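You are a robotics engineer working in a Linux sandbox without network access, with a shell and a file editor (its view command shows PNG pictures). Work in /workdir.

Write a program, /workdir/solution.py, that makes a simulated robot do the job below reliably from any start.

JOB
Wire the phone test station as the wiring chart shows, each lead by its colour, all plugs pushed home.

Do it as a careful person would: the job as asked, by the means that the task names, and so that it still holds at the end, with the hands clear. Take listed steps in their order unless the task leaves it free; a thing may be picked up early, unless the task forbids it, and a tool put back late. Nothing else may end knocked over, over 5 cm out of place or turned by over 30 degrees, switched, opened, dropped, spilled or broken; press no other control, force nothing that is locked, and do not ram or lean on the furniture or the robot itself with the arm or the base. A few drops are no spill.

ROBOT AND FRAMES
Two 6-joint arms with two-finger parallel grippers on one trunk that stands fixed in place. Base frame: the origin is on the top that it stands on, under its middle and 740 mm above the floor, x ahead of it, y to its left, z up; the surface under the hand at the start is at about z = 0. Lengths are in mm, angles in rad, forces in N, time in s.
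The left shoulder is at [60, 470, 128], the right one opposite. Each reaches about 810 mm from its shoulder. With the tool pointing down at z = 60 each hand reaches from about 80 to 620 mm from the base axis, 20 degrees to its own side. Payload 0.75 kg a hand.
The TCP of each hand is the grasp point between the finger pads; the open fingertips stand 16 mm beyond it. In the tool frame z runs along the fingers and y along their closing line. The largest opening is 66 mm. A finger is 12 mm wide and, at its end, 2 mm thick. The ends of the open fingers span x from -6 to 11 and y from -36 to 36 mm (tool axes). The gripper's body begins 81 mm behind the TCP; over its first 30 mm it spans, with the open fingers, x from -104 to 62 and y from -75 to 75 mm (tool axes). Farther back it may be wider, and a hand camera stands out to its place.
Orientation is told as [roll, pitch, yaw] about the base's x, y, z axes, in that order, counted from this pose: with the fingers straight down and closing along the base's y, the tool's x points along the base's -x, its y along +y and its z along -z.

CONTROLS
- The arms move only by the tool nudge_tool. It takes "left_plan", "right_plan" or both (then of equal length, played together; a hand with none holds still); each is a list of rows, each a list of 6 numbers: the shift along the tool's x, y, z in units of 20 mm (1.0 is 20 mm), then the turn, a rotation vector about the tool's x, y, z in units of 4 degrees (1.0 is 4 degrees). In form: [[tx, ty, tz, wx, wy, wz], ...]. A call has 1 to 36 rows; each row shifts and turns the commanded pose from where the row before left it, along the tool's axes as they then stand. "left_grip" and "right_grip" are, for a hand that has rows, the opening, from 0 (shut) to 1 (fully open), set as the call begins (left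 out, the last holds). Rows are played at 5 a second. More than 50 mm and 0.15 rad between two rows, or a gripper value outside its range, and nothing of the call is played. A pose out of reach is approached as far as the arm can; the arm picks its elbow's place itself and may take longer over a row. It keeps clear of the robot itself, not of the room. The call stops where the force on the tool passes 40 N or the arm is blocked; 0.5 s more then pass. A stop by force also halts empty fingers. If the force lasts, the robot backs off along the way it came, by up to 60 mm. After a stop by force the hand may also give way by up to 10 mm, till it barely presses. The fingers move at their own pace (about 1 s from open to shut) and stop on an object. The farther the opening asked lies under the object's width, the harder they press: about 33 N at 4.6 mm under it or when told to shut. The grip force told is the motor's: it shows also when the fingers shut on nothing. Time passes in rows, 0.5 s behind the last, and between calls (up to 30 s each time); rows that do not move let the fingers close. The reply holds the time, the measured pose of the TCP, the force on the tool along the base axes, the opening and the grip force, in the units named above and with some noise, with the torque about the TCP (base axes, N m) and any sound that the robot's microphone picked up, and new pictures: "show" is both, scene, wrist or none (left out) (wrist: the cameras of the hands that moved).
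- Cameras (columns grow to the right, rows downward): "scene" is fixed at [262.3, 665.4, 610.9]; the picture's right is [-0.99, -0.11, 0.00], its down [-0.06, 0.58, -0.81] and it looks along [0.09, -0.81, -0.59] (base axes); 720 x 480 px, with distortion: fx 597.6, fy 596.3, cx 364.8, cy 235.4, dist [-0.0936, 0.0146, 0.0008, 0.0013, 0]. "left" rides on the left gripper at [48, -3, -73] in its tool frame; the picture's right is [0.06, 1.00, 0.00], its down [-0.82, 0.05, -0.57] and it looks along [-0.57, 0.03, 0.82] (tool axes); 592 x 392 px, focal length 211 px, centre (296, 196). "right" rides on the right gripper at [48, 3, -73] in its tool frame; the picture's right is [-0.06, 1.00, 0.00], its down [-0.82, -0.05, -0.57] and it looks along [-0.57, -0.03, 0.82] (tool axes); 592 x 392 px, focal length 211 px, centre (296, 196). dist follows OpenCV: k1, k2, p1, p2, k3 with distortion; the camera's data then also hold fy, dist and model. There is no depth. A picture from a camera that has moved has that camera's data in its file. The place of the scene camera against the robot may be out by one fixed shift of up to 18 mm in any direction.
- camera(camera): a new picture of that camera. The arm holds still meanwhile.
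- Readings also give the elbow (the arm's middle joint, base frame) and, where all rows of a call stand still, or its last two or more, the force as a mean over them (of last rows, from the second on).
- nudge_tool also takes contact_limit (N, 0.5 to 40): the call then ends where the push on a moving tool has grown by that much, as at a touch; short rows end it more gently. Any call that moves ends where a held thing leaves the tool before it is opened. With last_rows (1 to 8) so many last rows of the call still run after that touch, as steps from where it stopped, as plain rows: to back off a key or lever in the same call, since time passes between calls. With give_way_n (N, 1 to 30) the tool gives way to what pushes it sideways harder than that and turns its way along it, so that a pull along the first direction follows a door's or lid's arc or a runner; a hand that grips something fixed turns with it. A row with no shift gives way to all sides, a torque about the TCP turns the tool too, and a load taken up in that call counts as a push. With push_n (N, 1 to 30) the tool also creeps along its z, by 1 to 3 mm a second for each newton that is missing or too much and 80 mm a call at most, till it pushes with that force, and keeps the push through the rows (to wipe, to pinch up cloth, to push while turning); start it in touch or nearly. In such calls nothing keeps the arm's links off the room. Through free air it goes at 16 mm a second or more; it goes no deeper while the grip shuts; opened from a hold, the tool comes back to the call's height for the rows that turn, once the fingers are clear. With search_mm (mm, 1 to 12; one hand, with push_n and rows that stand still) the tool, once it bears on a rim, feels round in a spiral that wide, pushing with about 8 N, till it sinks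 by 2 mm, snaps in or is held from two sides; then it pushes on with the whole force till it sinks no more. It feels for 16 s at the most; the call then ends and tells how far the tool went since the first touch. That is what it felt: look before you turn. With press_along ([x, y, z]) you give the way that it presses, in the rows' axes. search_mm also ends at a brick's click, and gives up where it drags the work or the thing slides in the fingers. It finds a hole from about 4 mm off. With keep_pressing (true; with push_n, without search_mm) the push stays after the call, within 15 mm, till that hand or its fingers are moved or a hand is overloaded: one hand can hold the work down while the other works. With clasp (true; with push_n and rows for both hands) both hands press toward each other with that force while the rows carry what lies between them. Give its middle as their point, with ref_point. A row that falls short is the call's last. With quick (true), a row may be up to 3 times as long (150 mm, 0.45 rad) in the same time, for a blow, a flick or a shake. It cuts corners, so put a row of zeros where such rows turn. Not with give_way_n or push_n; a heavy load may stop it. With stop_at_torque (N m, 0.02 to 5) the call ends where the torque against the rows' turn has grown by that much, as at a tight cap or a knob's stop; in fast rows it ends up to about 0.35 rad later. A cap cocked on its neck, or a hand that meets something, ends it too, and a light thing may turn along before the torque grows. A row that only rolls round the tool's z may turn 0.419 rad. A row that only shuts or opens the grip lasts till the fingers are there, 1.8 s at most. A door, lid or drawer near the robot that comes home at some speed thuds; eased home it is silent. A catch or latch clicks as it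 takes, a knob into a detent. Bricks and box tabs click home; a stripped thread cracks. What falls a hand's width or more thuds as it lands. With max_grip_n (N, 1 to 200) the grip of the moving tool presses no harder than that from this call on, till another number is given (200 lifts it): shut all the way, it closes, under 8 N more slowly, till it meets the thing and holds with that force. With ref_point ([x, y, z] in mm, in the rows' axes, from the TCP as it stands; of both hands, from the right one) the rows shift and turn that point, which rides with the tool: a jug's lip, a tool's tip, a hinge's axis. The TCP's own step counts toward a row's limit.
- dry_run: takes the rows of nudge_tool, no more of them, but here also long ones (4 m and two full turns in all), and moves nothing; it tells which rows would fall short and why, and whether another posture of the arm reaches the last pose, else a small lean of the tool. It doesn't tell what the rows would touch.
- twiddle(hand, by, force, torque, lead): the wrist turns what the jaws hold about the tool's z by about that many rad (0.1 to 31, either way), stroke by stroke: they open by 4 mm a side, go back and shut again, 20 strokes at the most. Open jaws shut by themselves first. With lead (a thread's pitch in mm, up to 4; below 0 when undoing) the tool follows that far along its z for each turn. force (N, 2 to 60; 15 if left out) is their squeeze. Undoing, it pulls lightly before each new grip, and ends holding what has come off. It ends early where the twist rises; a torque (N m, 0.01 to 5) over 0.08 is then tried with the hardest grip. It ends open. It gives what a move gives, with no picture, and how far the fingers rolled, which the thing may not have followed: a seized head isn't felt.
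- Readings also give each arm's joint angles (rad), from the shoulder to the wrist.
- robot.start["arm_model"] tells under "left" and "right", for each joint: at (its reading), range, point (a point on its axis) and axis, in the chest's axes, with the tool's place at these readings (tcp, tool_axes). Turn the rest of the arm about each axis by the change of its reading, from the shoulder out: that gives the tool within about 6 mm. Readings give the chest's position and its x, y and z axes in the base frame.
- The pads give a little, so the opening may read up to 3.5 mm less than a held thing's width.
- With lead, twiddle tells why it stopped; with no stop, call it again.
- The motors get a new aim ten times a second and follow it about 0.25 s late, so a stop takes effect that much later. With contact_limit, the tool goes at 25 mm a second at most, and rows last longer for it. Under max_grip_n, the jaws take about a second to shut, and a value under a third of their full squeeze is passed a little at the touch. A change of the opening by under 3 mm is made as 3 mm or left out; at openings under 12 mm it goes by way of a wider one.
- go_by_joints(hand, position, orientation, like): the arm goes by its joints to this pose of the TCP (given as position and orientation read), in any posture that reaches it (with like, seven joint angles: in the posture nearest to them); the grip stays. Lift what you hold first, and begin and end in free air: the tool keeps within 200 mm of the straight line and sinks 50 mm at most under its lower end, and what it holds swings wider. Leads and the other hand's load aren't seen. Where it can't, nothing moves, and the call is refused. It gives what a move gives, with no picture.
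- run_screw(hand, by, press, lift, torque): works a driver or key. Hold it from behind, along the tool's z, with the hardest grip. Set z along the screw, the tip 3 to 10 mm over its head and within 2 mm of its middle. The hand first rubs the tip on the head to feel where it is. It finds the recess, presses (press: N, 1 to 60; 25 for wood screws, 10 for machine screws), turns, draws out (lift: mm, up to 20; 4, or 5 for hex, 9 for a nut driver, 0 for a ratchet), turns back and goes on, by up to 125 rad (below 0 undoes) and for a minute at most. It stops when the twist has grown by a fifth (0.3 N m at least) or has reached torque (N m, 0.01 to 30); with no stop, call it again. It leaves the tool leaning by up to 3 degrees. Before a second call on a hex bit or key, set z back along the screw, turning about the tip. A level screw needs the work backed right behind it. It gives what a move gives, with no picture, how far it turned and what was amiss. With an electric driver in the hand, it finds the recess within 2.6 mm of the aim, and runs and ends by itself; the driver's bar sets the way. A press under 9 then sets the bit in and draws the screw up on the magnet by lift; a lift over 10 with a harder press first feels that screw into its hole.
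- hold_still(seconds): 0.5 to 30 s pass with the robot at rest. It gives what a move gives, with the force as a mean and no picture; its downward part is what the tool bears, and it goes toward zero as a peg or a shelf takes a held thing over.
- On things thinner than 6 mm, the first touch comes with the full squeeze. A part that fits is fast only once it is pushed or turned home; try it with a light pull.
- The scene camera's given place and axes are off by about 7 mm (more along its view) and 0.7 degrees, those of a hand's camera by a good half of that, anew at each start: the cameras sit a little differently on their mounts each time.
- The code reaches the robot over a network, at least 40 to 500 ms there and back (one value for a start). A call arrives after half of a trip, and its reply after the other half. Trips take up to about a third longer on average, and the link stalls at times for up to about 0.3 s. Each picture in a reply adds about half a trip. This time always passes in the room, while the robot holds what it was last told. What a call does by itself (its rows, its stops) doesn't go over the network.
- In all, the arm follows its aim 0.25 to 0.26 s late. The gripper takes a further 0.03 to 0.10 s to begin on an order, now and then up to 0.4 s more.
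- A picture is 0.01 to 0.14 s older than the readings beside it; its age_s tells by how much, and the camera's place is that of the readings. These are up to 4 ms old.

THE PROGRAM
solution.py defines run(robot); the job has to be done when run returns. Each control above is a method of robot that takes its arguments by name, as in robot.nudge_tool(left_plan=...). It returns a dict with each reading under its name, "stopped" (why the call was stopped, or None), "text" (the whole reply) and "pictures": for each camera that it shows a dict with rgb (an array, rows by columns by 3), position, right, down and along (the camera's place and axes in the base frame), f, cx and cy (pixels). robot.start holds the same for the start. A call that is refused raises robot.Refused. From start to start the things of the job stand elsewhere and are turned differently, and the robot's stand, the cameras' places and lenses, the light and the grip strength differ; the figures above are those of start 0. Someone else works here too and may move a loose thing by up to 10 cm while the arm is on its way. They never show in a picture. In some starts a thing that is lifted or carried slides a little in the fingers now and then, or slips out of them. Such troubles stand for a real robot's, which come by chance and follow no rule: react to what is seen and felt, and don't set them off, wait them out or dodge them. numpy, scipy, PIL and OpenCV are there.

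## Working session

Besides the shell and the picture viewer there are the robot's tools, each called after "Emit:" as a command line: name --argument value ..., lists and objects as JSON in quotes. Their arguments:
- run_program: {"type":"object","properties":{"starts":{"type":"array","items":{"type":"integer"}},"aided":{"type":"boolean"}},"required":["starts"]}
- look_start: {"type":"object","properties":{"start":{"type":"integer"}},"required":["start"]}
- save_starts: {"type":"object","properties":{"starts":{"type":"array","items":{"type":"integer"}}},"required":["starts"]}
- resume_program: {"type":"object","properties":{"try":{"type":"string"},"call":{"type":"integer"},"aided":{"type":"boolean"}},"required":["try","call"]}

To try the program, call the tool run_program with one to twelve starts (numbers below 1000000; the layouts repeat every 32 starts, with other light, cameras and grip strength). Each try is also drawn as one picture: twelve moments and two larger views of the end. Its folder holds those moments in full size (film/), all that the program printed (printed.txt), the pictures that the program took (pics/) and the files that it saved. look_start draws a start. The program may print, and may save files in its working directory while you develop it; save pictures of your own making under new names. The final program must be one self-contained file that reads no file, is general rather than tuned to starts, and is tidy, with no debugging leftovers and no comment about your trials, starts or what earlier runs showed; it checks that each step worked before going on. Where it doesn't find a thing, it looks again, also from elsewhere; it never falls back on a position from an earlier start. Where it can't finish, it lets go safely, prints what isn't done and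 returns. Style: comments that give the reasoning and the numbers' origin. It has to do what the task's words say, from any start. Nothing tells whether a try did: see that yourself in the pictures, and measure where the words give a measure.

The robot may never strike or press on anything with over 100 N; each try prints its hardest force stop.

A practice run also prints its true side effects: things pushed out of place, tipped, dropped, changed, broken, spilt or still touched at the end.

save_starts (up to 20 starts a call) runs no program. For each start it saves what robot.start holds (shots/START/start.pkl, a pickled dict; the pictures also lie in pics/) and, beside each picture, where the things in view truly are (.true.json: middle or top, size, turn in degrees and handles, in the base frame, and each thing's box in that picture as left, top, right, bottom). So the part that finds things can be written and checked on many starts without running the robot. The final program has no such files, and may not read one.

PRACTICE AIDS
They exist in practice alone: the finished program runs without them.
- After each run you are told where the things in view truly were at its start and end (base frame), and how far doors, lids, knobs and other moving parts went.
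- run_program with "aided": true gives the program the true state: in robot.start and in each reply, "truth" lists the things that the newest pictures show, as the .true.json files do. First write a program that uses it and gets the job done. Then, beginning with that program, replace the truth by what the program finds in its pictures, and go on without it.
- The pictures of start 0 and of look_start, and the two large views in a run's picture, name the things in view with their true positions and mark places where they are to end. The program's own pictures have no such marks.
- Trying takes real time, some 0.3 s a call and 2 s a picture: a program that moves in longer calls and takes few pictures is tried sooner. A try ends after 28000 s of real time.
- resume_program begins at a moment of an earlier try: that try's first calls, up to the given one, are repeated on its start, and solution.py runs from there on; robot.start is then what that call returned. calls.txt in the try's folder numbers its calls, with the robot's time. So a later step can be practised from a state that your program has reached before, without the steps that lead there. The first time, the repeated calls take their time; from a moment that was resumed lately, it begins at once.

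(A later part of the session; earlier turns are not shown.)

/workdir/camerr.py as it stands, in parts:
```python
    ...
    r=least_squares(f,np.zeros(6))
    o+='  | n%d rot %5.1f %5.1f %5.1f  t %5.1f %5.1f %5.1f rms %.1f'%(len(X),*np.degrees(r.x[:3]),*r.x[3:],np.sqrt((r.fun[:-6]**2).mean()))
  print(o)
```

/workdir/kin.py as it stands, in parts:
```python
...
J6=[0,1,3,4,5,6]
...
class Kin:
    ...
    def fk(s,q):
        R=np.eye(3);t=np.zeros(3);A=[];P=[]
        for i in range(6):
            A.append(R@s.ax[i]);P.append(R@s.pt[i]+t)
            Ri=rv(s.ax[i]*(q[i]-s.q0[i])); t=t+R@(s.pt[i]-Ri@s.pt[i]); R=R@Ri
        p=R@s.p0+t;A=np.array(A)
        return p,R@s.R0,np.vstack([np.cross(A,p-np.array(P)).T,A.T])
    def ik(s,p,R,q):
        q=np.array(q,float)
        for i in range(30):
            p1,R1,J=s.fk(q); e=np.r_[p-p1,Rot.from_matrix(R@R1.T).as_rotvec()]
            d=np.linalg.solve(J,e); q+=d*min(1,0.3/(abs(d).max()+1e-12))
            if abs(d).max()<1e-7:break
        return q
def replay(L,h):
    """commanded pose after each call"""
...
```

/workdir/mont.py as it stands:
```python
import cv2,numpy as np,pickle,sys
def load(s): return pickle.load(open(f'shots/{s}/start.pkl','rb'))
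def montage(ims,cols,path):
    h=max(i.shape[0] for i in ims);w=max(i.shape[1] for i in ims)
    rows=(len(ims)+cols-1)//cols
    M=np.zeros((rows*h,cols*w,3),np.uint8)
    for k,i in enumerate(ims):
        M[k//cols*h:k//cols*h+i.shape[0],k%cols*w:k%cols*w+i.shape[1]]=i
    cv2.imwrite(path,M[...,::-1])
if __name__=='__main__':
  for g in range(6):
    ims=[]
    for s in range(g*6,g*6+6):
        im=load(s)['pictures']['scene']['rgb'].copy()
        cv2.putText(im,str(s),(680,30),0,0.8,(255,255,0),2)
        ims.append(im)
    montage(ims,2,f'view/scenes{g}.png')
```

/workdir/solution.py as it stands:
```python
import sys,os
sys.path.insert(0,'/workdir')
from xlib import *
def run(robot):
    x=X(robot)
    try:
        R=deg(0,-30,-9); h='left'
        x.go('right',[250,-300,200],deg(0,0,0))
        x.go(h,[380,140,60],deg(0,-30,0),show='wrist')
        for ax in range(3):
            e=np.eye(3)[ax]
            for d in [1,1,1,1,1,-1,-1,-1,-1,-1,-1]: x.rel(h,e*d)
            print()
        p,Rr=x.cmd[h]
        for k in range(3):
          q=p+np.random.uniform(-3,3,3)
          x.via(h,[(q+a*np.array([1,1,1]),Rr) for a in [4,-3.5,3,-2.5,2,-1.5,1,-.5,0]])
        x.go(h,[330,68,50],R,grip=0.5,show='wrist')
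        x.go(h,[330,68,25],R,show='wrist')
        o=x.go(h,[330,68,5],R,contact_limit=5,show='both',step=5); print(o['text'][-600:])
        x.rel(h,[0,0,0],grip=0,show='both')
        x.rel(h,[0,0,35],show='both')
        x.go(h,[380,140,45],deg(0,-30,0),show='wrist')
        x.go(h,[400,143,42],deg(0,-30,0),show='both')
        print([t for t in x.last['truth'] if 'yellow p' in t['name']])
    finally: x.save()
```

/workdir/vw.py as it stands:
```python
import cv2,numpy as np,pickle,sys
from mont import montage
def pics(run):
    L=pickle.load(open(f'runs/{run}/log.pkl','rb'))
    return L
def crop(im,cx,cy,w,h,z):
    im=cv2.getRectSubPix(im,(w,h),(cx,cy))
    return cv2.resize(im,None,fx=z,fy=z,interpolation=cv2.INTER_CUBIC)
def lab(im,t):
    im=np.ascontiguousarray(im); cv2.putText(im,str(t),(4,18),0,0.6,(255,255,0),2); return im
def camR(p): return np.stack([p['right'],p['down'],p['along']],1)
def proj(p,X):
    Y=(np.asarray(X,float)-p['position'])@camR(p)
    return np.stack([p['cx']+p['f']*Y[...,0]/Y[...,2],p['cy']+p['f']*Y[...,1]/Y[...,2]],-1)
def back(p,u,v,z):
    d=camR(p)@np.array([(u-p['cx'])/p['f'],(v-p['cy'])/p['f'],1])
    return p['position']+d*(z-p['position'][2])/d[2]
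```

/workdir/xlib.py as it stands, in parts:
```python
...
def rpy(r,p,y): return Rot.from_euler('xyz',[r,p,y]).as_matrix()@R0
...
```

View /workdir/view/a.png

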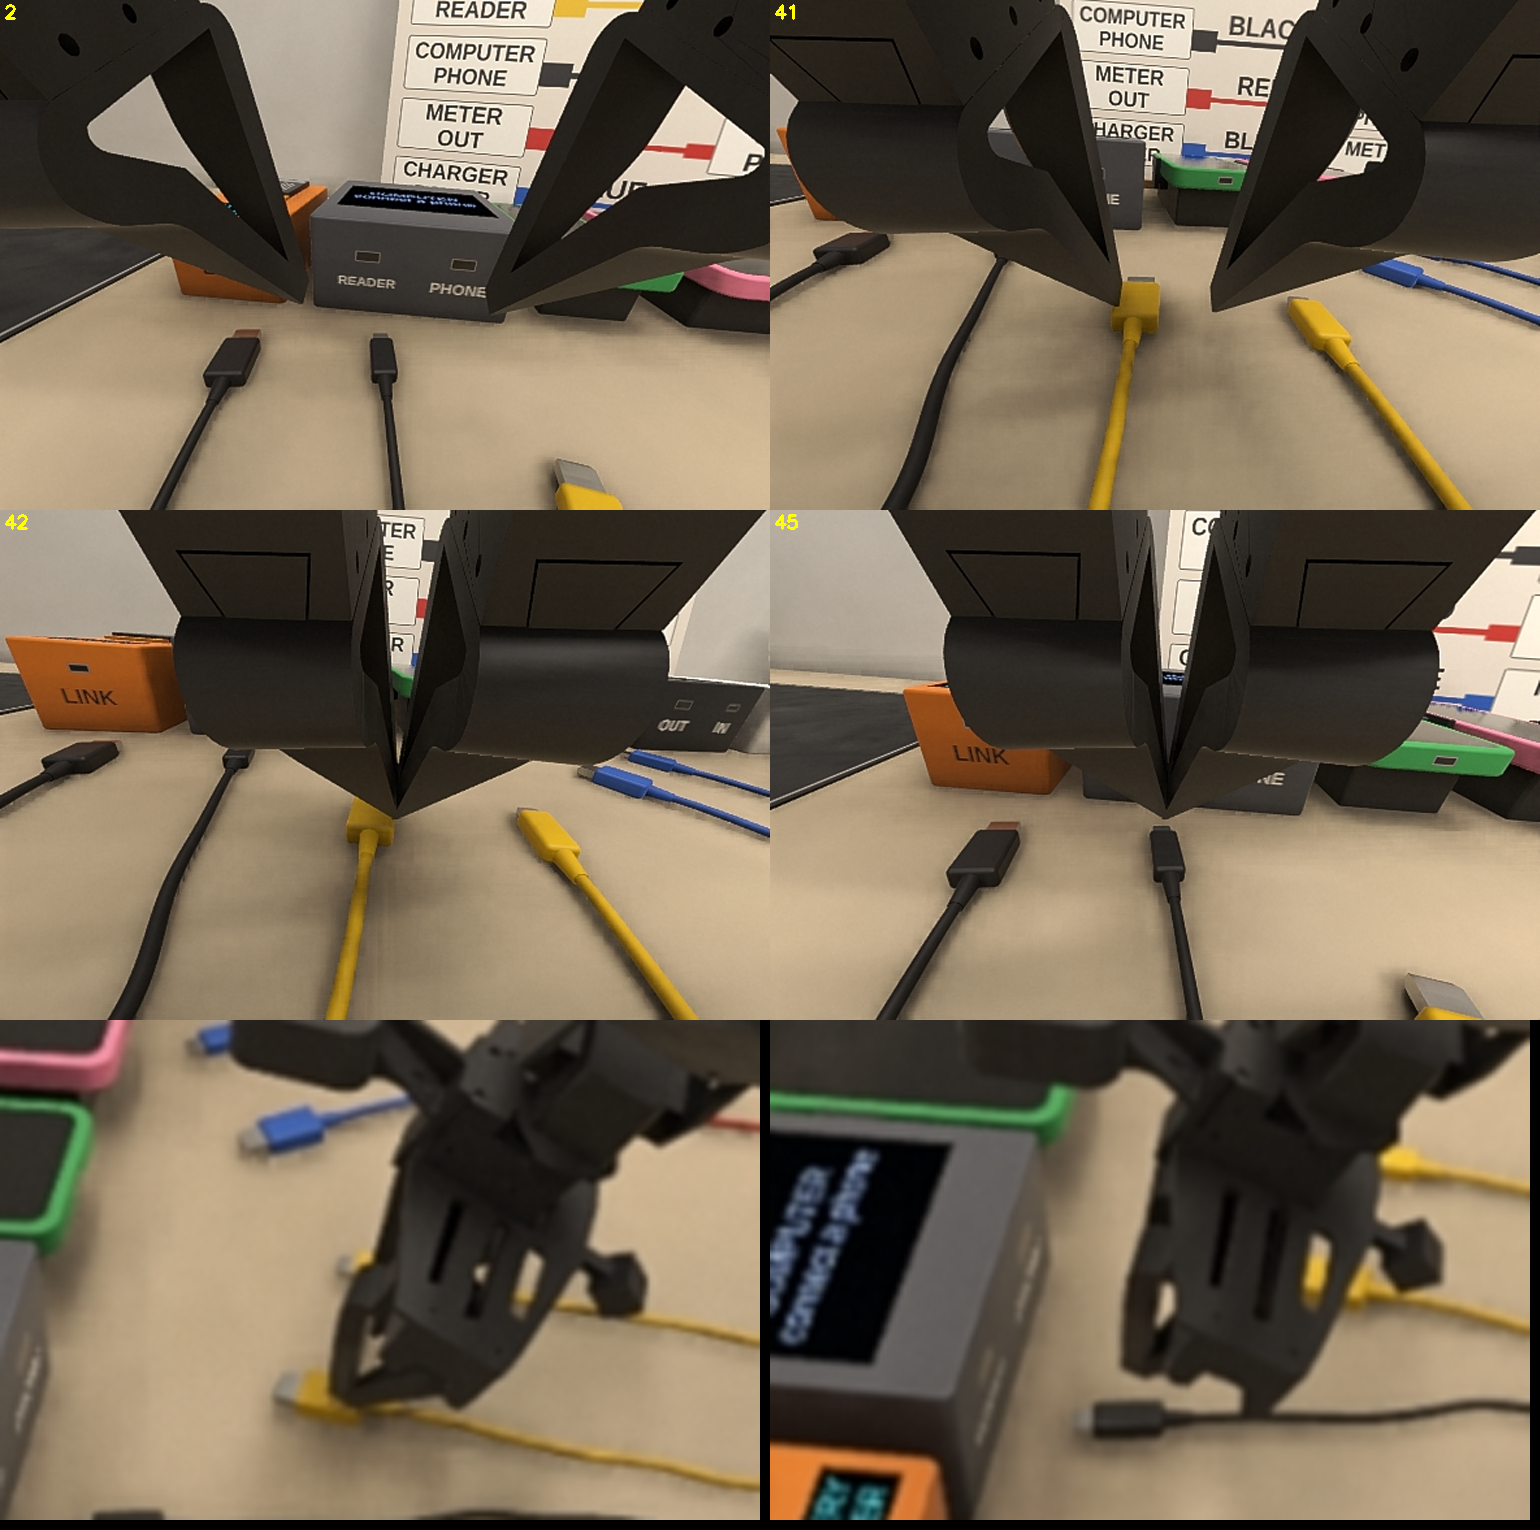

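```bash
cd /workdir; df -h . /tmp | cat; mkdir -p src; cat > src/a_arm.py <<'E'
import cv2
import numpy as np
from scipy.spatial.transform import Rotation

# ---------------------------------------------------------------- geometry

FINGERS_DOWN = np.diag([-1.0, 1.0, -1.0])   # the tool's axes at orientation [0, 0, 0]


def turn(vector):
    return cv2.Rodrigues(np.asarray(vector, float))[0]


def turn_vector(matrix):
    return Rotation.from_matrix(matrix).as_rotvec()


def about_z(angle):
    return turn([0, 0, angle])


def tool_axes(heading, lean):
    """Fingers that close level, across `heading`, and point `lean` rad ahead of straight down."""
    return about_z(heading) @ turn([0, -lean, 0]) @ FINGERS_DOWN


def frame(axes, origin):
    pose = np.eye(4)
    pose[:3, :3], pose[:3, 3] = axes, origin
    return pose


def invert(pose):
    return frame(pose[:3, :3].T, -pose[:3, :3].T @ pose[:3, 3])


def apply(pose, points):
    return np.asarray(points, float) @ pose[:3, :3].T + pose[:3, 3]


def shifted(pose, shift):
    return frame(pose[:3, :3], pose[:3, 3] + shift)


def gap(a, b):
    """Shift and turn, in base axes, that take pose a to pose b."""
    return np.r_[b[:3, 3] - a[:3, 3], turn_vector(b[:3, :3] @ a[:3, :3].T)]


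def moved(pose, step):
    return frame(turn(step[3:]) @ pose[:3, :3], pose[:3, 3] + step[:3])


# ---------------------------------------------------------------- arms

class Arm:
    """One arm, moved in the frame of its own readings.

    Each joint is a soft spring with dry friction: it stops a nearly fixed angle short of its
    aim. So every aim is put that far beyond the goal, joint by joint, and the angles are
    learnt from where the joints come to rest.
    """

    JOINTS = [0, 1, 3, 4, 5, 6]     # the third of the seven listed joints is fixed

    def __init__(self, robot, side):
        self.robot, self.side = robot, side
        model = robot.start["arm_model"][side]
        chest = np.array(robot.start["chest position"])
        self.q0 = np.array(model["at"])[self.JOINTS]
        self.limits = np.array(model["range"])[self.JOINTS]
        self.points = np.array(model["point"])[self.JOINTS] + chest
        self.axes = np.array(model["axis"])[self.JOINTS]
        self.axes /= np.linalg.norm(self.axes, axis=1)[:, None]
        self.tool0 = frame(Rotation.from_matrix(np.transpose(model["tool_axes"])).as_matrix(),
                           np.array(model["tcp"]) + chest)
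        self.lag = np.outer([-1, 1], [0.005, 0.009, 0.009, 0.012, 0.004, 0.010])
        self.read(robot.start)
        self.aim = self.pose

    def read(self, reply):
        self.reply = reply
        axes = Rotation.from_euler("xyz", reply[self.side + "_orientation"]).as_matrix()
        self.pose = frame(axes @ FINGERS_DOWN, reply[self.side + "_position"])
        # The pose is told more finely than the joint angles, so these are worked out from it.
        told = np.array(reply[self.side + "_joint angles"])[self.JOINTS]
        self.q = self.inverse(self.pose, told)
        if self.q is None:
            self.q = told
        self.opening = reply[self.side + "_gripper_width"]
        self.force = np.array(reply[self.side + "_contact_force"])

    def forward(self, q):
        """The tool's pose and its Jacobian (shift, turn) at joint angles q."""
        link = np.eye(4)
        axes, points = np.empty((6, 3)), np.empty((6, 3))
        for j in range(6):
            axes[j], points[j] = link[:3, :3] @ self.axes[j], apply(link, self.points[j])
            spin = turn(self.axes[j] * (q[j] - self.q0[j]))
            link = link @ frame(spin, self.points[j] - spin @ self.points[j])
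        tool = link @ self.tool0
        return tool, np.vstack([np.cross(axes, tool[:3, 3] - points).T, axes.T])

    def inverse(self, pose, q):
        """Joint angles near q for this pose, or None where it is out of reach."""
        q = np.array(q, float)
        for _ in range(40):
            tool, jacobian = self.forward(q)
            step = np.linalg.lstsq(jacobian, gap(tool, pose), rcond=None)[0]
            size = np.abs(step).max()
            q += step * min(1.0, 0.3 / max(size, 1e-9))
            if size < 1e-5:
                return q
        return None

    def rows(self, poses):
        """nudge_tool rows that lead the aim through these poses."""
        rows = []
        for pose in poses:
            step = invert(self.aim) @ pose
            shift, spin = step[:3, 3], turn_vector(step[:3, :3])
            parts = int(max(np.linalg.norm(shift) / 49, np.linalg.norm(spin) / 0.147)) + 1
            for k in range(parts):
                rows.append([float(v) for v in np.r_[turn(-spin * k / parts) @ shift / 20,
                                                     np.degrees(spin) / 4] / parts])
            self.aim = pose
        return rows

    def plan(self, goals, pace):
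        """Aims for straight lines through the goals, each joint's lag made up for."""
        aims, pose, q, way = [], self.pose, self.q, np.zeros(6)
        for goal in goals:
            step = gap(pose, goal)
            count = int(max(np.linalg.norm(step[:3]) / pace, np.linalg.norm(step[3:]) / 0.1)) + 1
            for k in range(1, count + 1):
                ahead = self.inverse(moved(pose, step * k / count), q)
                way = np.where(np.abs(ahead - q) > 0.0006, np.sign(ahead - q), way)
                q = ahead
                lead = self.lag.mean(0) + way * (self.lag[1] - self.lag[0]) / 2
                aims.append(self.forward(q + lead)[0])
            pose = goal
        return aims, q + lead, way

    def play(self, aims, grip=None, **options):
        rows = self.rows(aims)
        if grip is not None:
            options[self.side + "_grip"] = min(1.0, grip / 66.0)
        for first in range(0, len(rows), 36):
            last = first + 36 >= len(rows)
            given = options if last else {k: v for k, v in options.items() if k != "show"}
            self.read(self.robot.nudge_tool(**{self.side + "_plan": rows[first:first + 36]}, **given))
            if self.reply["stopped"]:
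                self.aim = self.pose
                break
        return self.reply

    def move(self, *goals, pace=30.0, **options):
        before = self.q
        aims, q_aim, way = self.plan(goals, pace)
        self.play(aims + aims[-1:], **options)
        if not self.reply["stopped"]:
            for j in np.flatnonzero((self.q - before) * way > 0.002):
                side = int(way[j] > 0)
                self.lag[side, j] += 0.5 * (q_aim[j] - self.q[j] - self.lag[side, j])
        return self.reply
E
cat > dev.py <<'E'


# ---- development only
import pickle as _pk, time as _tm
np.set_printoptions(suppress=True, precision=2, linewidth=220)
class _Rec:
    def __init__(s, r):
        s._r = r; s.start = r.start; s.Refused = r.Refused; s._f = open('log.pk', 'wb'); s.n = 0
        s._put('start', {}, r.start)
    def _put(s, n, k, o):
        o = dict(o)
        o['pictures'] = {c: {**p, 'rgb': cv2.imencode('.png', p['rgb'])[1]} for c, p in (o.get('pictures') or {}).items()}
        _pk.dump((n, k, o), s._f); s._f.flush()
    def __getattr__(s, n):
        def f(**k):
            o = getattr(s._r, n)(**k); s.n += 1; s._put(n, k, o); return o
        return f
_run = run
def run(robot):
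    _run(_Rec(robot))
E
cat >> vw.py <<'E'
import glob,os
def log(run):
    d=glob.glob(f'/workdir/runs/{int(run):03d}_*')[0]; out=[]
    with open(d+'/log.pk','rb') as f:
        while True:
            try: out.append(pickle.load(f))
            except EOFError: break
    return out
def pic(L,i,c=None):
    P=L[i][2]['pictures']; p=dict(P[c] if c else P.get('left',P.get('right',P.get('scene'))))
    p['rgb']=cv2.imdecode(p['rgb'],1); return p
def up(im,z=1): return cv2.resize(np.ascontiguousarray(im[::-1,::-1]),None,fx=z,fy=z,interpolation=cv2.INTER_CUBIC)
E
cat > x1.py <<'E'


def run(robot):
    rng=np.random.default_rng(1)
    for side,s in [('left',1),('right',-1)]:
        a=Arm(robot,side)
        for p,hd,ln in [((190,170,230),0,40),((300,170,200),0,15),((200,170,200),0,0),((260,110,130),0,30),((250,260,130),-20,30),((280,30,110),20,15),((230,100,90),-30,25),((270,200,80),30,0),((260,150,85),0,20)]:
            g=frame(tool_axes(np.radians(hd*s),np.radians(ln)),(p[0],p[1]*s,p[2]))
            a.move(g,show='wrist'); e=gap(a.pose,g); print(robot.n,side,e[:3],np.degrees(e[3:]),a.force,a.reply['stopped'])
        for k in range(6):
            if k%2==0: g=shifted(g,rng.uniform(-4,4,3))
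            a.move(g); e=gap(a.pose,g); print(robot.n,side,e[:3],np.degrees(e[3:]),a.force)
        print(a.lag*1000)
        a.move(frame(tool_axes(0,0),(200,330*s,200)))
E
cat src/a_arm.py x1.py dev.py > solution.py
```

```text
Filesystem      Size  Used Avail Use% Mounted on
/dev/vda        252G  1.6G   80G   2% /
/dev/vda        252G  1.6G   80G   2% /
```

Emit:
run_program --starts '[2,12]' --aided true

```text
start 2: the program ran to its end; ended at 58 s after 32 calls; force stops 0; side effects: none; picture: runs/006_start2/film.png
truly, at the start (base frame, mm): yellow test lead middle [181.0, 147.0, 2.0]; wide yellow plug middle [302.0, 162.0, 5.0], turned -100.0 degrees; narrow yellow plug middle [288.0, 93.0, 4.0], turned -100.0 degrees; black test lead middle [168.0, 281.0, 2.0]; wide black plug middle [288.0, 299.0, 5.0], turned -98.0 degrees; narrow black plug middle [277.0, 230.0, 4.0], turned -98.0 degrees; red test lead middle [129.0, -288.0, 2.0]; wide red plug middle [203.0, -192.0, 5.0], turned -55.0 degrees; narrow red plug middle [243.0, -250.0, 4.0], turned -55.0 degrees; blue test lead middle [185.0, -17.0, 2.0]; wide blue plug middle [297.0, 31.0, 5.0], turned -84.0 degrees; narrow blue plug middle [303.0, -39.0, 4.0], turned -84.0 degrees; wiring chart middle [540.0, -53.0, 162.0], turned -96.0 degrees; yellow cloth middle [282.0, 623.0, 25.0], its own corners [[323.0, 511.0, 3.0], [307.0, 619.0, 11.0], [169.0, 698.0, 3.0], [367.0, 687.0, 3.0]], 27% lying open
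truly, at the end (base frame, mm): yellow test lead middle [181.0, 147.0, 2.0]; wide yellow plug middle [302.0, 162.0, 5.0], turned -100.0 degrees; narrow yellow plug middle [288.0, 93.0, 4.0], turned -100.0 degrees; black test lead middle [168.0, 281.0, 2.0]; wide black plug middle [288.0, 299.0, 5.0], turned -98.0 degrees; narrow black plug middle [277.0, 230.0, 4.0], turned -98.0 degrees; red test lead middle [129.0, -288.0, 2.0]; wide red plug middle [203.0, -192.0, 5.0], turned -55.0 degrees; narrow red plug middle [243.0, -250.0, 4.0], turned -55.0 degrees; blue test lead middle [185.0, -17.0, 2.0]; wide blue plug middle [297.0, 31.0, 5.0], turned -84.0 degrees; narrow blue plug middle [303.0, -39.0, 4.0], turned -84.0 degrees; yellow cloth middle [282.0, 623.0, 25.0], its own corners [[323.0, 511.0, 3.0], [307.0, 619.0, 11.0], [169.0, 698.0, 3.0], [367.0, 687.0, 3.0]], 27% lying open
1 left [ 0.  -0.8 -0.2] [-0.48  1.2  -0.12] [ 0.2 -0.3  0.7] None
2 left [ 1.2 -1.3  1.2] [-0.17 -0.1  -0.04] [-0.2  0.9 -1.1] None
3 left [-0.5 -2.5  2.8] [-0.17 -0.17 -0.29] [ 1.2 -2.4  0.8] None
4 left [-1.7  2.1  1.2] [-0.05  0.2   0.37] [0.2 0.3 0.6] None
5 left [ 1.   0.2 -1.9] [ 0.21  0.13 -0.2 ] [ 0.5 -1.4  0.3] None
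6 left [1.2 0.8 2.1] [-0.17 -0.17 -0.23] [-0.4  3.2 -0.3] None
7 left [-3.1  0.   1.8] [-0.66  0.63  0.18] [ 0.1 -2.2 -0.1] None
8 left [-0.9 -0.6 -0.6] [-0.14 -0.21 -0.19] [ 1.5 -1.5 -1.1] None
9 left [-1.3  0.3  1.1] [-0.11  0.11  0.25] [ 1.  -0.2  0.2] None
10 left [-0.81  0.6   1.15] [-0.11  0.23 -0.21] [ 0.4 -2.   0.1]
11 left [-1.11 -0.3  -0.15] [-0.16 -0.    0.23] [ 0.5 -1.8 -0.4]
12 left [-0.32  2.   -1.46] [0.11 0.11 0.04] [-0.6  2.  -0.2]
13 left [-0.02  0.2  -0.06] [-0.11 -0.    0.08] [ 1.6 -2.8 -0.4]
14 left [ 0.81  0.07 -0.36] [ 0.22  0.11 -0.15] [-1.5  2.3  0.1]
15 left [-1.39 -0.33 -0.26] [ 0.22 -0.   -0.21] [-0.4  1.5 -0.5]
[[ -5.17 -13.78  -8.65   9.64  -2.95 -10.41]
 [  4.27   1.09   7.73  10.36   2.06  -0.27]]
17 right [-1.8  1.9 -1. ] [-0.47  1.08  0.11] [0.  2.1 0.5] None
18 right [1.8 0.4 0.3] [-0.5  -0.5  -0.02] [ 0.  -1.  -1.1] None
19 right [-0.8  0.1 -0.5] [-0.29 -0.   -0.17] [1.6 1.4 0.9] None
20 right [-1.3 -2.7 -0.2] [-0.35  0.14  0.2 ] [0.3 0.3 1.3] None
21 right [ 0.6  0.2 -0.2] [-0.49 -0.09 -0.28] [0.1 1.6 0.7] None
22 right [-0.6  2.9 -0.5] [ 0.24  0.35 -0.43] [-0.9 -2.8 -0.4] None
23 right [-0.5  0.2  3.6] [0.35 0.12 0.26] [0.5 3.4 0.2] None
24 right [ 1.3 -0.2  0.7] [ 0.06 -0.23 -0.09] [0.5 0.7 0.5] None
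25 right [1.1 0.4 2.3] [ 0.59 -0.35 -0.02] [0.8 0.1 0.5] None
26 right [-0.48 -0.07  0.91] [-0.11 -0.12 -0.15] [ 0.5  1.1 -0.7]
27 right [-0.08 -1.27 -1.39] [-0.11  0.23  0.13] [-0.1  0.2 -1.2]
28 right [-1.14  0.14  0.03] [-0.38 -0.    0.26] [0.2 0.4 0.1]
29 right [-1.34 -1.06 -0.67] [-0.11  0.11  0.36] [-0.2 -2.2  0.1]
30 right [-0.31 -0.19  0.96] [ 0.11 -0.   -0.08] [ 0.2  1.3 -0.7]
31 right [-0.61  0.21  0.16] [ 0.11  0.11 -0.13] [ 1.   1.6 -1. ]
[[ -2.18  -6.91 -14.22   3.97   5.87  -6.74]
 [  4.92   8.83   2.13   2.09   4.7    4.63]]

start 12: the program ran to its end; ended at 65 s after 32 calls; force stops 0; side effects: none; picture: runs/006_start12/film.png
truly, at the start (base frame, mm): yellow test lead middle [269.0, 45.0, 3.0]; wide yellow plug middle [385.0, 6.0, 5.0], turned -126.0 degrees; narrow yellow plug middle [342.0, -50.0, 4.0], turned -125.0 degrees; black test lead middle [278.0, 125.0, 3.0]; wide black plug middle [368.0, 205.0, 5.0], turned -65.0 degrees; narrow black plug middle [398.0, 142.0, 4.0], turned -65.0 degrees; red test lead middle [165.0, -195.0, 2.0]; wide red plug middle [281.0, -231.0, 5.0], turned -124.0 degrees; narrow red plug middle [240.0, -289.0, 4.0], turned -124.0 degrees; blue test lead middle [217.0, -77.0, 2.0]; wide blue plug middle [335.0, -103.0, 5.0], turned -119.0 degrees; narrow blue plug middle [300.0, -164.0, 4.0], turned -119.0 degrees; wiring chart middle [667.0, -74.0, 162.0], turned -91.0 degrees
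truly, at the end (base frame, mm): yellow test lead middle [269.0, 45.0, 3.0]; wide yellow plug middle [385.0, 6.0, 5.0], turned -126.0 degrees; narrow yellow plug middle [342.0, -50.0, 4.0], turned -125.0 degrees; black test lead middle [278.0, 125.0, 3.0]; wide black plug middle [368.0, 205.0, 5.0], turned -65.0 degrees; narrow black plug middle [398.0, 142.0, 4.0], turned -65.0 degrees; red test lead middle [165.0, -195.0, 2.0]; wide red plug middle [281.0, -231.0, 5.0], turned -124.0 degrees; narrow red plug middle [240.0, -289.0, 4.0], turned -124.0 degrees; blue test lead middle [217.0, -77.0, 2.0]; wide blue plug middle [335.0, -103.0, 5.0], turned -119.0 degrees; narrow blue plug middle [300.0, -164.0, 4.0], turned -119.0 degrees; yellow cloth middle [381.0, 523.0, 25.0], its own corners [[423.0, 411.0, 3.0], [407.0, 519.0, 11.0], [269.0, 598.0, 3.0], [467.0, 587.0, 3.0]], 27% lying open
1 left [-1.1 -0.9  0. ] [ 0.39  1.08 -0.18] [ 0.5 -3.   0.2] None
2 left [ 2.8 -2.2  1. ] [ 0.28 -0.45 -0.04] [-1.6  2.  -1. ] None
3 left [ 0.  -0.7 -0.7] [ 0.17  0.29 -0.11] [ 1.5 -2.3  0.8] None
4 left [-1.1  0.9  0.2] [ 0.1   0.31 -0.06] [ 0.4 -0.6  1. ] None
5 left [0.9 1.3 0.7] [ 0.66  0.09 -0.17] [ 0.6 -1.7  0. ] None
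6 left [ 0.4 -0.4  2.1] [-0.29 -0.34  0.42] [-1.   3.6 -0.4] None
7 left [-2.4  1.1  1.1] [-0.49  0.4  -0.1 ] [ 0.8 -2.5 -0.6] None
8 left [ 0.   0.1 -1.3] [ 0.35  0.07 -0.2 ] [ 0.6 -2.4 -1. ] None
9 left [-0.5  0.7 -0.1] [-0.27 -0.18  0.07] [0.5 0.4 1. ] None
10 left [ 0.19  2.8  -0.25] [ 0.11 -0.   -0.08] [ 1.3 -2.6 -0.9]
11 left [0.59 0.9  0.05] [ 0.11 -0.    0.21] [ 0.3 -2.4 -0.1]
12 left [ 0.48  2.6  -2.46] [0.27 0.22 0.33] [-0.6  2.3  0.3]
13 left [0.78 0.2  0.54] [ 0.11 -0.   -0.19] [ 0.2 -0.8  0.2]
14 left [-0.89  0.77 -1.16] [-0.27 -0.23 -0.04] [-1.5  2.1 -0.1]
15 left [-0.39  0.37 -0.26] [ 0.11 -0.    0.04] [ 0.4 -2.  -0.3]
[[ -8.02  -9.69  -8.33   3.4   -2.5  -10.57]
 [  2.93   7.6    8.1    4.78   1.26  -3.83]]
17 right [-1.1  2.2 -0.2] [ 0.43  1.08 -0.03] [ 0.  -0.8 -0.1] None
18 right [ 2.  -0.1  2.3] [ 0.17 -0.39 -0.24] [-0.2 -0.9 -0.7] None
19 right [ 0.7 -0.5  1.3] [ 0.17 -0.17  0.17] [1.2 1.2 0.2] None
20 right [-1.1  0.3  1.2] [ 0.25  0.37 -0.09] [0.6 0.2 1.1] None
21 right [ 0.9 -0.9 -2.6] [-0.72  0.25  0.06] [0.1 1.5 0.6] None
22 right [0.6 2.4 1.7] [0.47 0.15 0.22] [ 0.  -3.3 -0.5] None
23 right [-2.5  0.5  3.4] [0.5  0.27 0.07] [ 1.1  2.8 -0.4] None
24 right [ 0.1  0.  -1.7] [-0.29 -0.16  0.02] [0.5 1.  0.1] None
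25 right [-1.3  1.4  0.2] [ 0.11 -0.   -0.13] [ 0.2  0.2 -0.3] None
26 right [-0.28  0.13 -0.19] [0.11 0.05 0.33] [-1.3 -2.  -1.2]
27 right [0.02 0.53 0.21] [0.16 0.05 0.23] [ 0.7  2.2 -0.2]
28 right [-1.14 -0.06 -0.77] [0.11 0.17 0.04] [-0.4 -1.9 -0.1]
29 right [0.26 0.64 1.23] [ 0.11 -0.12  0.04] [-0.2  1.6 -0.5]
30 right [-0.51  0.51  1.06] [ 0.   -0.12  0.  ] [ 0.9  1.8 -0.8]
31 right [-0.91 -1.39 -1.04] [-0.11 -0.   -0.04] [ 0.8  0.6 -1.1]
[[ -5.54  -9.49 -10.51   6.72   1.88 -11.23]
 [  4.87   7.46   0.48   8.68  -0.86  -0.7 ]]
```

```bash
cd /workdir; ls runs; cat runs/006*/printed.txt | cut -c1-200
```

```text
002_start1
004_start0
005_start0
006_start12
006_start2
1 left [-1.1 -0.9  0. ] [ 0.39  1.08 -0.18] [ 0.5 -3.   0.2] None
2 left [ 2.8 -2.2  1. ] [ 0.28 -0.45 -0.04] [-1.6  2.  -1. ] None
3 left [ 0.  -0.7 -0.7] [ 0.17  0.29 -0.11] [ 1.5 -2.3  0.8] None
4 left [-1.1  0.9  0.2] [ 0.1   0.31 -0.06] [ 0.4 -0.6  1. ] None
5 left [0.9 1.3 0.7] [ 0.66  0.09 -0.17] [ 0.6 -1.7  0. ] None
6 left [ 0.4 -0.4  2.1] [-0.29 -0.34  0.42] [-1.   3.6 -0.4] None
7 left [-2.4  1.1  1.1] [-0.49  0.4  -0.1 ] [ 0.8 -2.5 -0.6] None
8 left [ 0.   0.1 -1.3] [ 0.35  0.07 -0.2 ] [ 0.6 -2.4 -1. ] None
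9 left [-0.5  0.7 -0.1] [-0.27 -0.18  0.07] [0.5 0.4 1. ] None
10 left [ 0.19  2.8  -0.25] [ 0.11 -0.   -0.08] [ 1.3 -2.6 -0.9]
11 left [0.59 0.9  0.05] [ 0.11 -0.    0.21] [ 0.3 -2.4 -0.1]
12 left [ 0.48  2.6  -2.46] [0.27 0.22 0.33] [-0.6  2.3  0.3]
13 left [0.78 0.2  0.54] [ 0.11 -0.   -0.19] [ 0.2 -0.8  0.2]
14 left [-0.89  0.77 -1.16] [-0.27 -0.23 -0.04] [-1.5  2.1 -0.1]
15 left [-0.39  0.37 -0.26] [ 0.11 -0.    0.04] [ 0.4 -2.  -0.3]
[[ -8.02  -9.69  -8.33   3.4   -2.5  -10.57]
 [  2.93   7.6    8.1    4.78   1.26  -3.83]]
17 right [-1.1  2.2 -0.2] [ 0.43  1.08 -0.03] [ 0.  -0.8 -0.1] None
18 right [ 2.  -0.1  2.3] [ 0.17 -0.39 -0.24] [-0.2 -0.9 -0.7] None
19 right [ 0.7 -0.5  1.3] [ 0.17 -0.17  0.17] [1.2 1.2 0.2] None
20 right [-1.1  0.3  1.2] [ 0.25  0.37 -0.09] [0.6 0.2 1.1] None
21 right [ 0.9 -0.9 -2.6] [-0.72  0.25  0.06] [0.1 1.5 0.6] None
22 right [0.6 2.4 1.7] [0.47 0.15 0.22] [ 0.  -3.3 -0.5] None
23 right [-2.5  0.5  3.4] [0.5  0.27 0.07] [ 1.1  2.8 -0.4] None
24 right [ 0.1  0.  -1.7] [-0.29 -0.16  0.02] [0.5 1.  0.1] None
25 right [-1.3  1.4  0.2] [ 0.11 -0.   -0.13] [ 0.2  0.2 -0.3] None
26 right [-0.28  0.13 -0.19] [0.11 0.05 0.33] [-1.3 -2.  -1.2]
27 right [0.02 0.53 0.21] [0.16 0.05 0.23] [ 0.7  2.2 -0.2]
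28 right [-1.14 -0.06 -0.77] [0.11 0.17 0.04] [-0.4 -1.9 -0.1]
29 right [0.26 0.64 1.23] [ 0.11 -0.12  0.04] [-0.2  1.6 -0.5]
30 right [-0.51  0.51  1.06] [ 0.   -0.12  0.  ] [ 0.9  1.8 -0.8]
31 right [-0.91 -1.39 -1.04] [-0.11 -0.   -0.04] [ 0.8  0.6 -1.1]
[[ -5.54  -9.49 -10.51   6.72   1.88 -11.23]
 [  4.87   7.46   0.48   8.68  -0.86  -0.7 ]]
1 left [ 0.  -0.8 -0.2] [-0.48  1.2  -0.12] [ 0.2 -0.3  0.7] None
2 left [ 1.2 -1.3  1.2] [-0.17 -0.1  -0.04] [-0.2  0.9 -1.1] None
3 left [-0.5 -2.5  2.8] [-0.17 -0.17 -0.29] [ 1.2 -2.4  0.8] None
4 left [-1.7  2.1  1.2] [-0.05  0.2   0.37] [0.2 0.3 0.6] None
5 left [ 1.   0.2 -1.9] [ 0.21  0.13 -0.2 ] [ 0.5 -1.4  0.3] None
6 left [1.2 0.8 2.1] [-0.17 -0.17 -0.23] [-0.4  3.2 -0.3] None
7 left [-3.1  0.   1.8] [-0.66  0.63  0.18] [ 0.1 -2.2 -0.1] None
8 left [-0.9 -0.6 -0.6] [-0.14 -0.21 -0.19] [ 1.5 -1.5 -1.1] None
9 left [-1.3  0.3  1.1] [-0.11  0.11  0.25] [ 1.  -0.2  0.2] None
10 left [-0.81  0.6   1.15] [-0.11  0.23 -0.21] [ 0.4 -2.   0.1]
11 left [-1.11 -0.3  -0.15] [-0.16 -0.    0.23] [ 0.5 -1.8 -0.4]
12 left [-0.32  2.   -1.46] [0.11 0.11 0.04] [-0.6  2.  -0.2]
13 left [-0.02  0.2  -0.06] [-0.11 -0.    0.08] [ 1.6 -2.8 -0.4]
14 left [ 0.81  0.07 -0.36] [ 0.22  0.11 -0.15] [-1.5  2.3  0.1]
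15 left [-1.39 -0.33 -0.26] [ 0.22 -0.   -0.21] [-0.4  1.5 -0.5]
[[ -5.17 -13.78  -8.65   9.64  -2.95 -10.41]
 [  4.27   1.09   7.73  10.36   2.06  -0.27]]
17 right [-1.8  1.9 -1. ] [-0.47  1.08  0.11] [0.  2.1 0.5] None
18 right [1.8 0.4 0.3] [-0.5  -0.5  -0.02] [ 0.  -1.  -1.1] None
19 right [-0.8  0.1 -0.5] [-0.29 -0.   -0.17] [1.6 1.4 0.9] None
20 right [-1.3 -2.7 -0.2] [-0.35  0.14  0.2 ] [0.3 0.3 1.3] None
21 right [ 0.6  0.2 -0.2] [-0.49 -0.09 -0.28] [0.1 1.6 0.7] None
22 right [-0.6  2.9 -0.5] [ 0.24  0.35 -0.43] [-0.9 -2.8 -0.4] None
23 right [-0.5  0.2  3.6] [0.35 0.12 0.26] [0.5 3.4 0.2] None
24 right [ 1.3 -0.2  0.7] [ 0.06 -0.23 -0.09] [0.5 0.7 0.5] None
25 right [1.1 0.4 2.3] [ 0.59 -0.35 -0.02] [0.8 0.1 0.5] None
26 right [-0.48 -0.07  0.91] [-0.11 -0.12 -0.15] [ 0.5  1.1 -0.7]
27 right [-0.08 -1.27 -1.39] [-0.11  0.23  0.13] [-0.1  0.2 -1.2]
28 right [-1.14  0.14  0.03] [-0.38 -0.    0.26] [0.2 0.4 0.1]
29 right [-1.34 -1.06 -0.67] [-0.11  0.11  0.36] [-0.2 -2.2  0.1]
30 right [-0.31 -0.19  0.96] [ 0.11 -0.   -0.08] [ 0.2  1.3 -0.7]
31 right [-0.61  0.21  0.16] [ 0.11  0.11 -0.13] [ 1.   1.6 -1. ]
[[ -2.18  -6.91 -14.22   3.97   5.87  -6.74]
 [  4.92   8.83   2.13   2.09   4.7    4.63]]
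```

```bash
cd /workdir
sed -i 's/def log(run):/def log(run,start=None):/; s/d=glob.glob(f.\/workdir\/runs\/{int(run):03d}_\*.)\[0\]/d=glob.glob(f"\/workdir\/runs\/{int(run):03d}_"+("*" if start is None else f"start{start}"))[0]/' vw.py
cat > lagfit.py <<'E'
from vw import *
from kin import *
for st in [2,12]:
  L=log(6,st)
  for h in ['left','right']:
    K=Kin(L[0][2],h);C=replay(L,h);rows=[];qp=None
    for i,(n,k,o) in enumerate(L):
        q=np.array(o[h+'_joint angles'])[J6];p=np.array(o[h+'_position']);R=rpy(*o[h+'_orientation'])
        qm=K.ik(p,R,q)
        if h+'_plan' in k:
            qc=K.ik(*C[i],q);_,_,J=K.fk(qm)
            g=J[2]+np.cross(J[3:].T,-R[:,2]*100)[:,2]
            rows.append((qc-qm,qm-qp,g,len(k[h+'_plan'])))
        qp=qm
    for j in range(6):
        s=[r for r in rows if abs(r[1][j])>0.002]
        A=np.array([[np.sign(r[1][j]),r[2][j]/100,1] for r in s]);b=np.array([r[0][j]*1000 for r in s])
        x=np.linalg.lstsq(A,b,rcond=None)[0]
        print(st,h,j,x.round(1),'rms %.1f'%(A@x-b).std(), ' '.join('%.0f:%.0f'%(r[1][j]*1000,r[0][j]*1000) for r in sorted(s,key=lambda r:r[1][j])) if st==2 else '')
E
python3 lagfit.py; python3 -c "
from vw import *
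ims=[]
for s,i in [(2,1),(2,17),(12,1),(12,17),(2,2),(2,3)]:
    ims.append(lab(up(pic(log(6,s),i)['rgb'],1.3)[100:],(s,i)))
montage(ims,2,'view/a.png')
"
```

```text
2 left 0 [ 5.1  0.  -2.6] rms 4.1 -565:-6 -376:-5 -361:-16 -221:-12 -7:-3 -4:-4 -4:-9 -3:-7 67:4 117:5 138:1 169:4 273:5 909:-6
2 left 1 [ 7.7  6.8 21.4] rms 5.0 -643:-1 -578:-2 -413:-14 -139:5 -78:-6 -22:-11 -5:-14 -3:-16 2:2 10:-0 26:-0 164:12 225:3 946:1
2 left 2 [ 5.8 35.6 99.7] rms 6.3 -1151:-9 -219:-16 -16:-3 -15:10 -3:-9 -2:-10 6:9 16:8 54:5 72:-6 165:-16 331:4 592:4 741:8
2 left 3 [-0.7  4.9 12.1] rms 3.6 -726:8 -578:3 -403:11 -184:16 -7:17 3:10 7:11 97:14 215:11 230:11 402:6 451:10 497:12
2 left 4 [4.4 9.3 2.2] rms 4.8 -606:-8 -366:2 -281:-8 -157:-6 -131:4 -129:-2 -10:-4 -4:-2 141:10 310:-1 564:4 568:14
2 left 5 [    7.4 15702.9    -3.1] rms 4.0 -634:-12 -595:-12 -586:-17 -537:-21 -38:-13 -17:-7 -8:-10 14:-5 79:4 397:5 408:8 616:1 1025:-2
2 right 0 [2.5 0.  2.4] rms 2.1 -562:-2 -417:4 -373:-3 -233:1 3:6 6:3 8:7 73:4 123:7 146:6 168:6 270:3 501:1
2 right 1 [ 7.   3.6 17.3] rms 5.9 -638:8 -586:-0 -579:4 -398:-9 -74:-2 -22:12 -7:-8 -6:-5 -2:-7 5:7 5:11 29:6 174:15 223:5 932:18
2 right 2 [ 6.3 32.7 88.1] rms 8.5 -1139:-27 -229:-16 -15:2 -9:-11 -7:5 -6:-15 3:1 18:2 61:1 62:10 159:-22 603:1 727:2 1087:-5
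2 right 3 [-1.3 -5.   1. ] rms 3.8 -723:8 -576:-0 -398:-0 -168:8 -6:5 -2:5 3:2 106:-4 193:8 218:4 412:-6 446:1 510:-1
2 right 4 [1.5 0.9 6. ] rms 3.9 -603:3 -484:8 -365:-2 -301:6 -120:8 -113:-4 -11:9 -9:6 -7:5 9:3 9:4 147:7 309:7 557:12 572:11
2 right 5 [     3.5 -80845.8      4.9] rms 6.0 -643:-6 -641:5 -566:3 -565:-15 -38:-6 -5:-6 3:-12 4:3 9:11 11:3 78:9 387:7 423:1 626:8 630:-5
12 left 0 [ 4.5  0.  -2.8] rms 2.1 
12 left 1 [10.4  5.7 22.3] rms 4.1 
12 left 2 [  6.4  51.1 143.5] rms 5.3 
12 left 3 [ 1.  -3.7  5. ] rms 3.6 
12 left 4 [ 2.3 -1.7  1.9] rms 5.4 
12 left 5 [    4.8 32668.7    -1.5] rms 4.4 
12 right 0 [ 4.1  0.  -1.5] rms 3.0 
12 right 1 [ 8.8  6.9 25.4] rms 5.7 
12 right 2 [ 6.2 18.8 47.9] rms 5.5 
12 right 3 [ 0.2 -2.2  8.1] rms 2.9 
12 right 4 [0.1 3.1 0.8] rms 2.4 
12 right 5 [     4.1 198811.6      0.2] rms 4.7 
```

View /workdir/view/a.png

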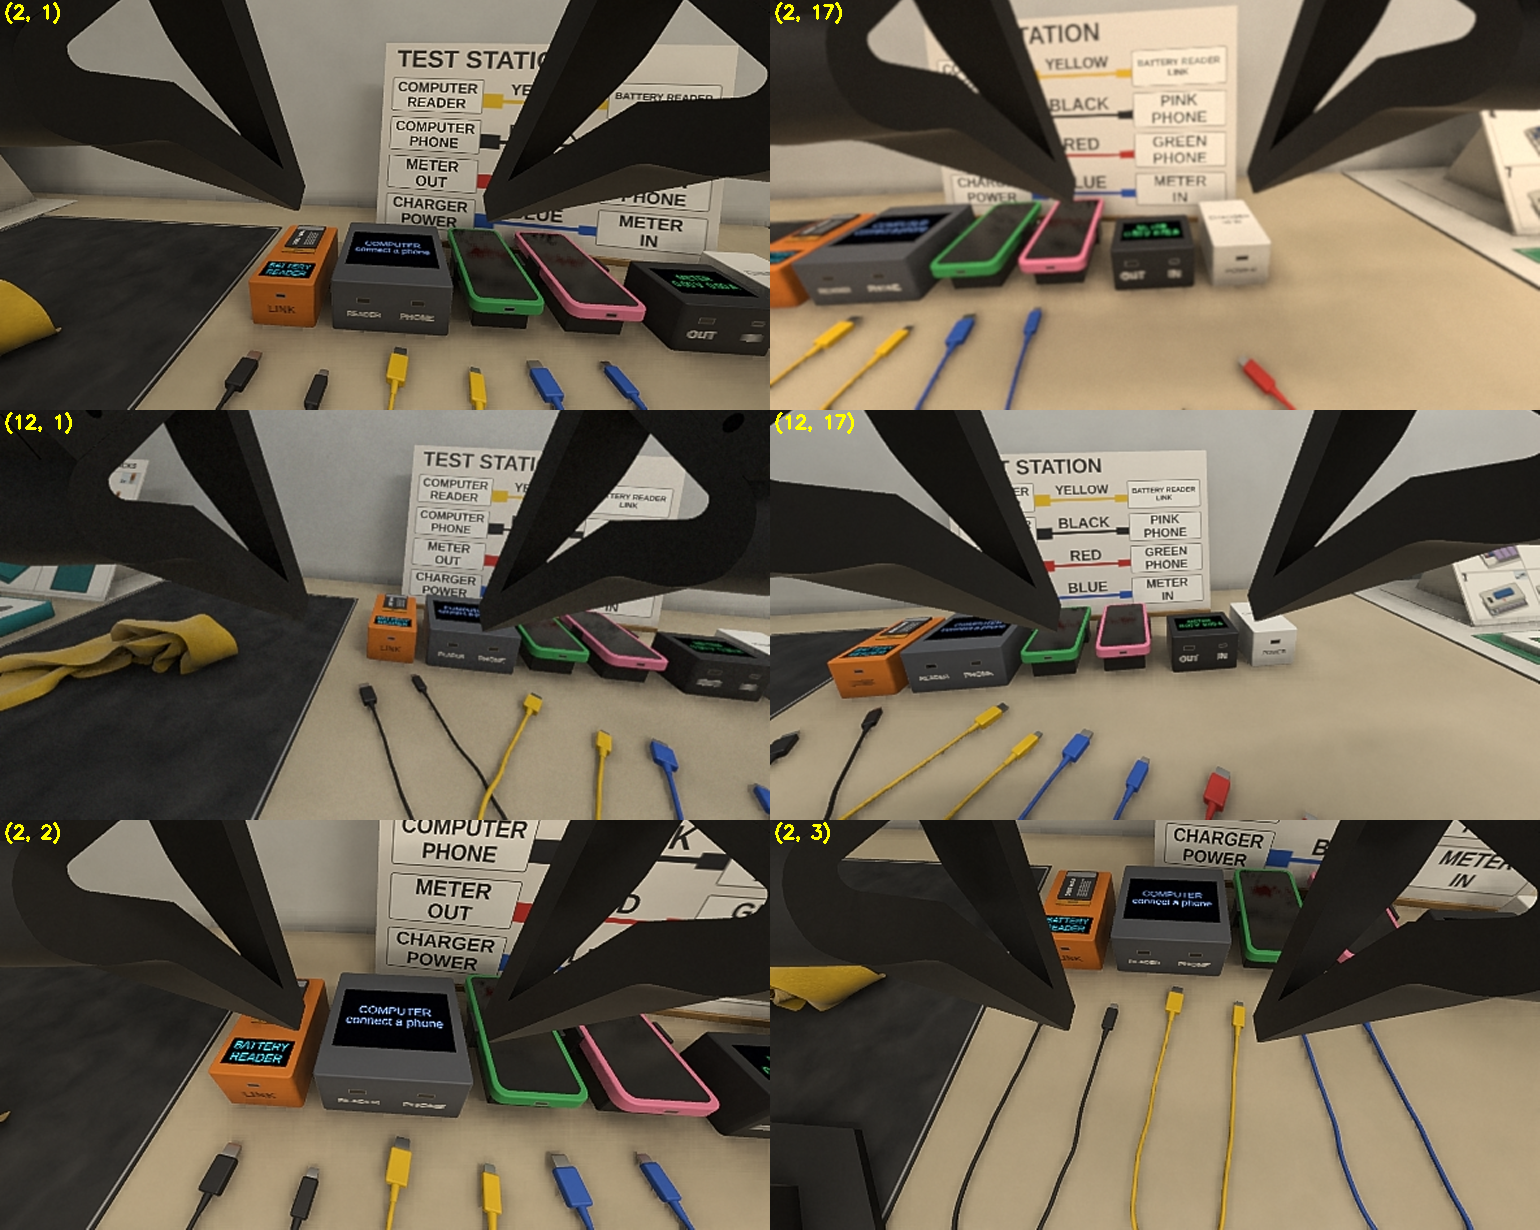

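```bash
cd /workdir; python3 -c "
from vw import *
np.set_printoptions(suppress=True)
def b(p,u,v,z): return back(p,591-u/1.3,391-(v+100)/1.3,z).round(0)
p=pic(log(6,12),17)
print([b(p,u-770,v-410,0) for u,v in [(838,697),(893,694),(913,690),(1008,683),(1172,670),(1236,668),(1252,665),(1294,663)]],[b(p,u-770,v-410,30) for u,v in [(1045,660),(1121,652)]])
p=pic(log(6,2),1)
print([b(p,u,v,0) for u,v in [(252,323),(315,327),(333,330),(447,335),(655,348)]],[b(p,u,v,30) for u,v in [(508,310),(610,315)]])
"
```

```text
[array([447., 254.,   0.]), array([447., 181.,  -0.]), array([454., 160.,   0.]), array([457.,  31.,   0.]), array([ 467., -206.,    0.]), array([ 463., -302.,    0.]), array([ 469., -329.,    0.]), array([ 468., -394.,    0.])] [array([464., -23.,  30.]), array([ 474., -131.,   30.])]
[array([344., 314.,   0.]), array([345., 245.,   0.]), array([342., 225.,  -0.]), array([346., 103.,   0.]), array([ 347., -111.,    0.])] [array([353.,  41.,  30.]), array([355., -65.,  30.])]
```

```bash
cd /workdir; cat > x2.py <<'E'


def run(robot):
    far = robot.start['truth'] and [t for t in robot.start['truth'] if t['name']=='wiring chart'][0]['centre'][0]>600
    if far: jobs=[('right',-1,[(468,-361),(465,-254),(474,-131),(464,-23)])]
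    else: jobs=[('left',1,[(344,280),(344,164),(353,41),(355,-65)])]
    for side,s,devs in jobs:
        o=Arm(robot,'left' if side=='right' else 'right'); o.move(frame(tool_axes(0,0),(200,-330*s,200)))
        a=Arm(robot,side); a.read(o.reply)
        for x,y in devs:
            if abs(y-470*s)>500:
                V=[(-110,0,110,0,40),(-60,0,50,0,45),(-60,30*s,60,-25*s,40),(-90,60*s,130,-30*s,25)]
            else: V=[(-110,0,110,0,30),(-60,0,70,0,20),(-35,0,45,0,35),(-50,30,60,-25,30),(-50,-30,60,25,30),(-20,0,130,0,15),(-60,0,130,0,30)]
            for dx,dy,z,hd,ln in V:
                g=frame(tool_axes(np.radians(hd),np.radians(ln)),(x+dx,y+dy,z))
                q=a.inverse(g,a.q)
                if q is None or q[2]<0.2: print('skip',x,y,dx); continue
                a.move(g,show='wrist')
                if a.reply['stopped']: print(robot.n,a.reply['stopped'])
E
cat src/a_arm.py x2.py dev.py > solution.py
```

```text
(no output)
```

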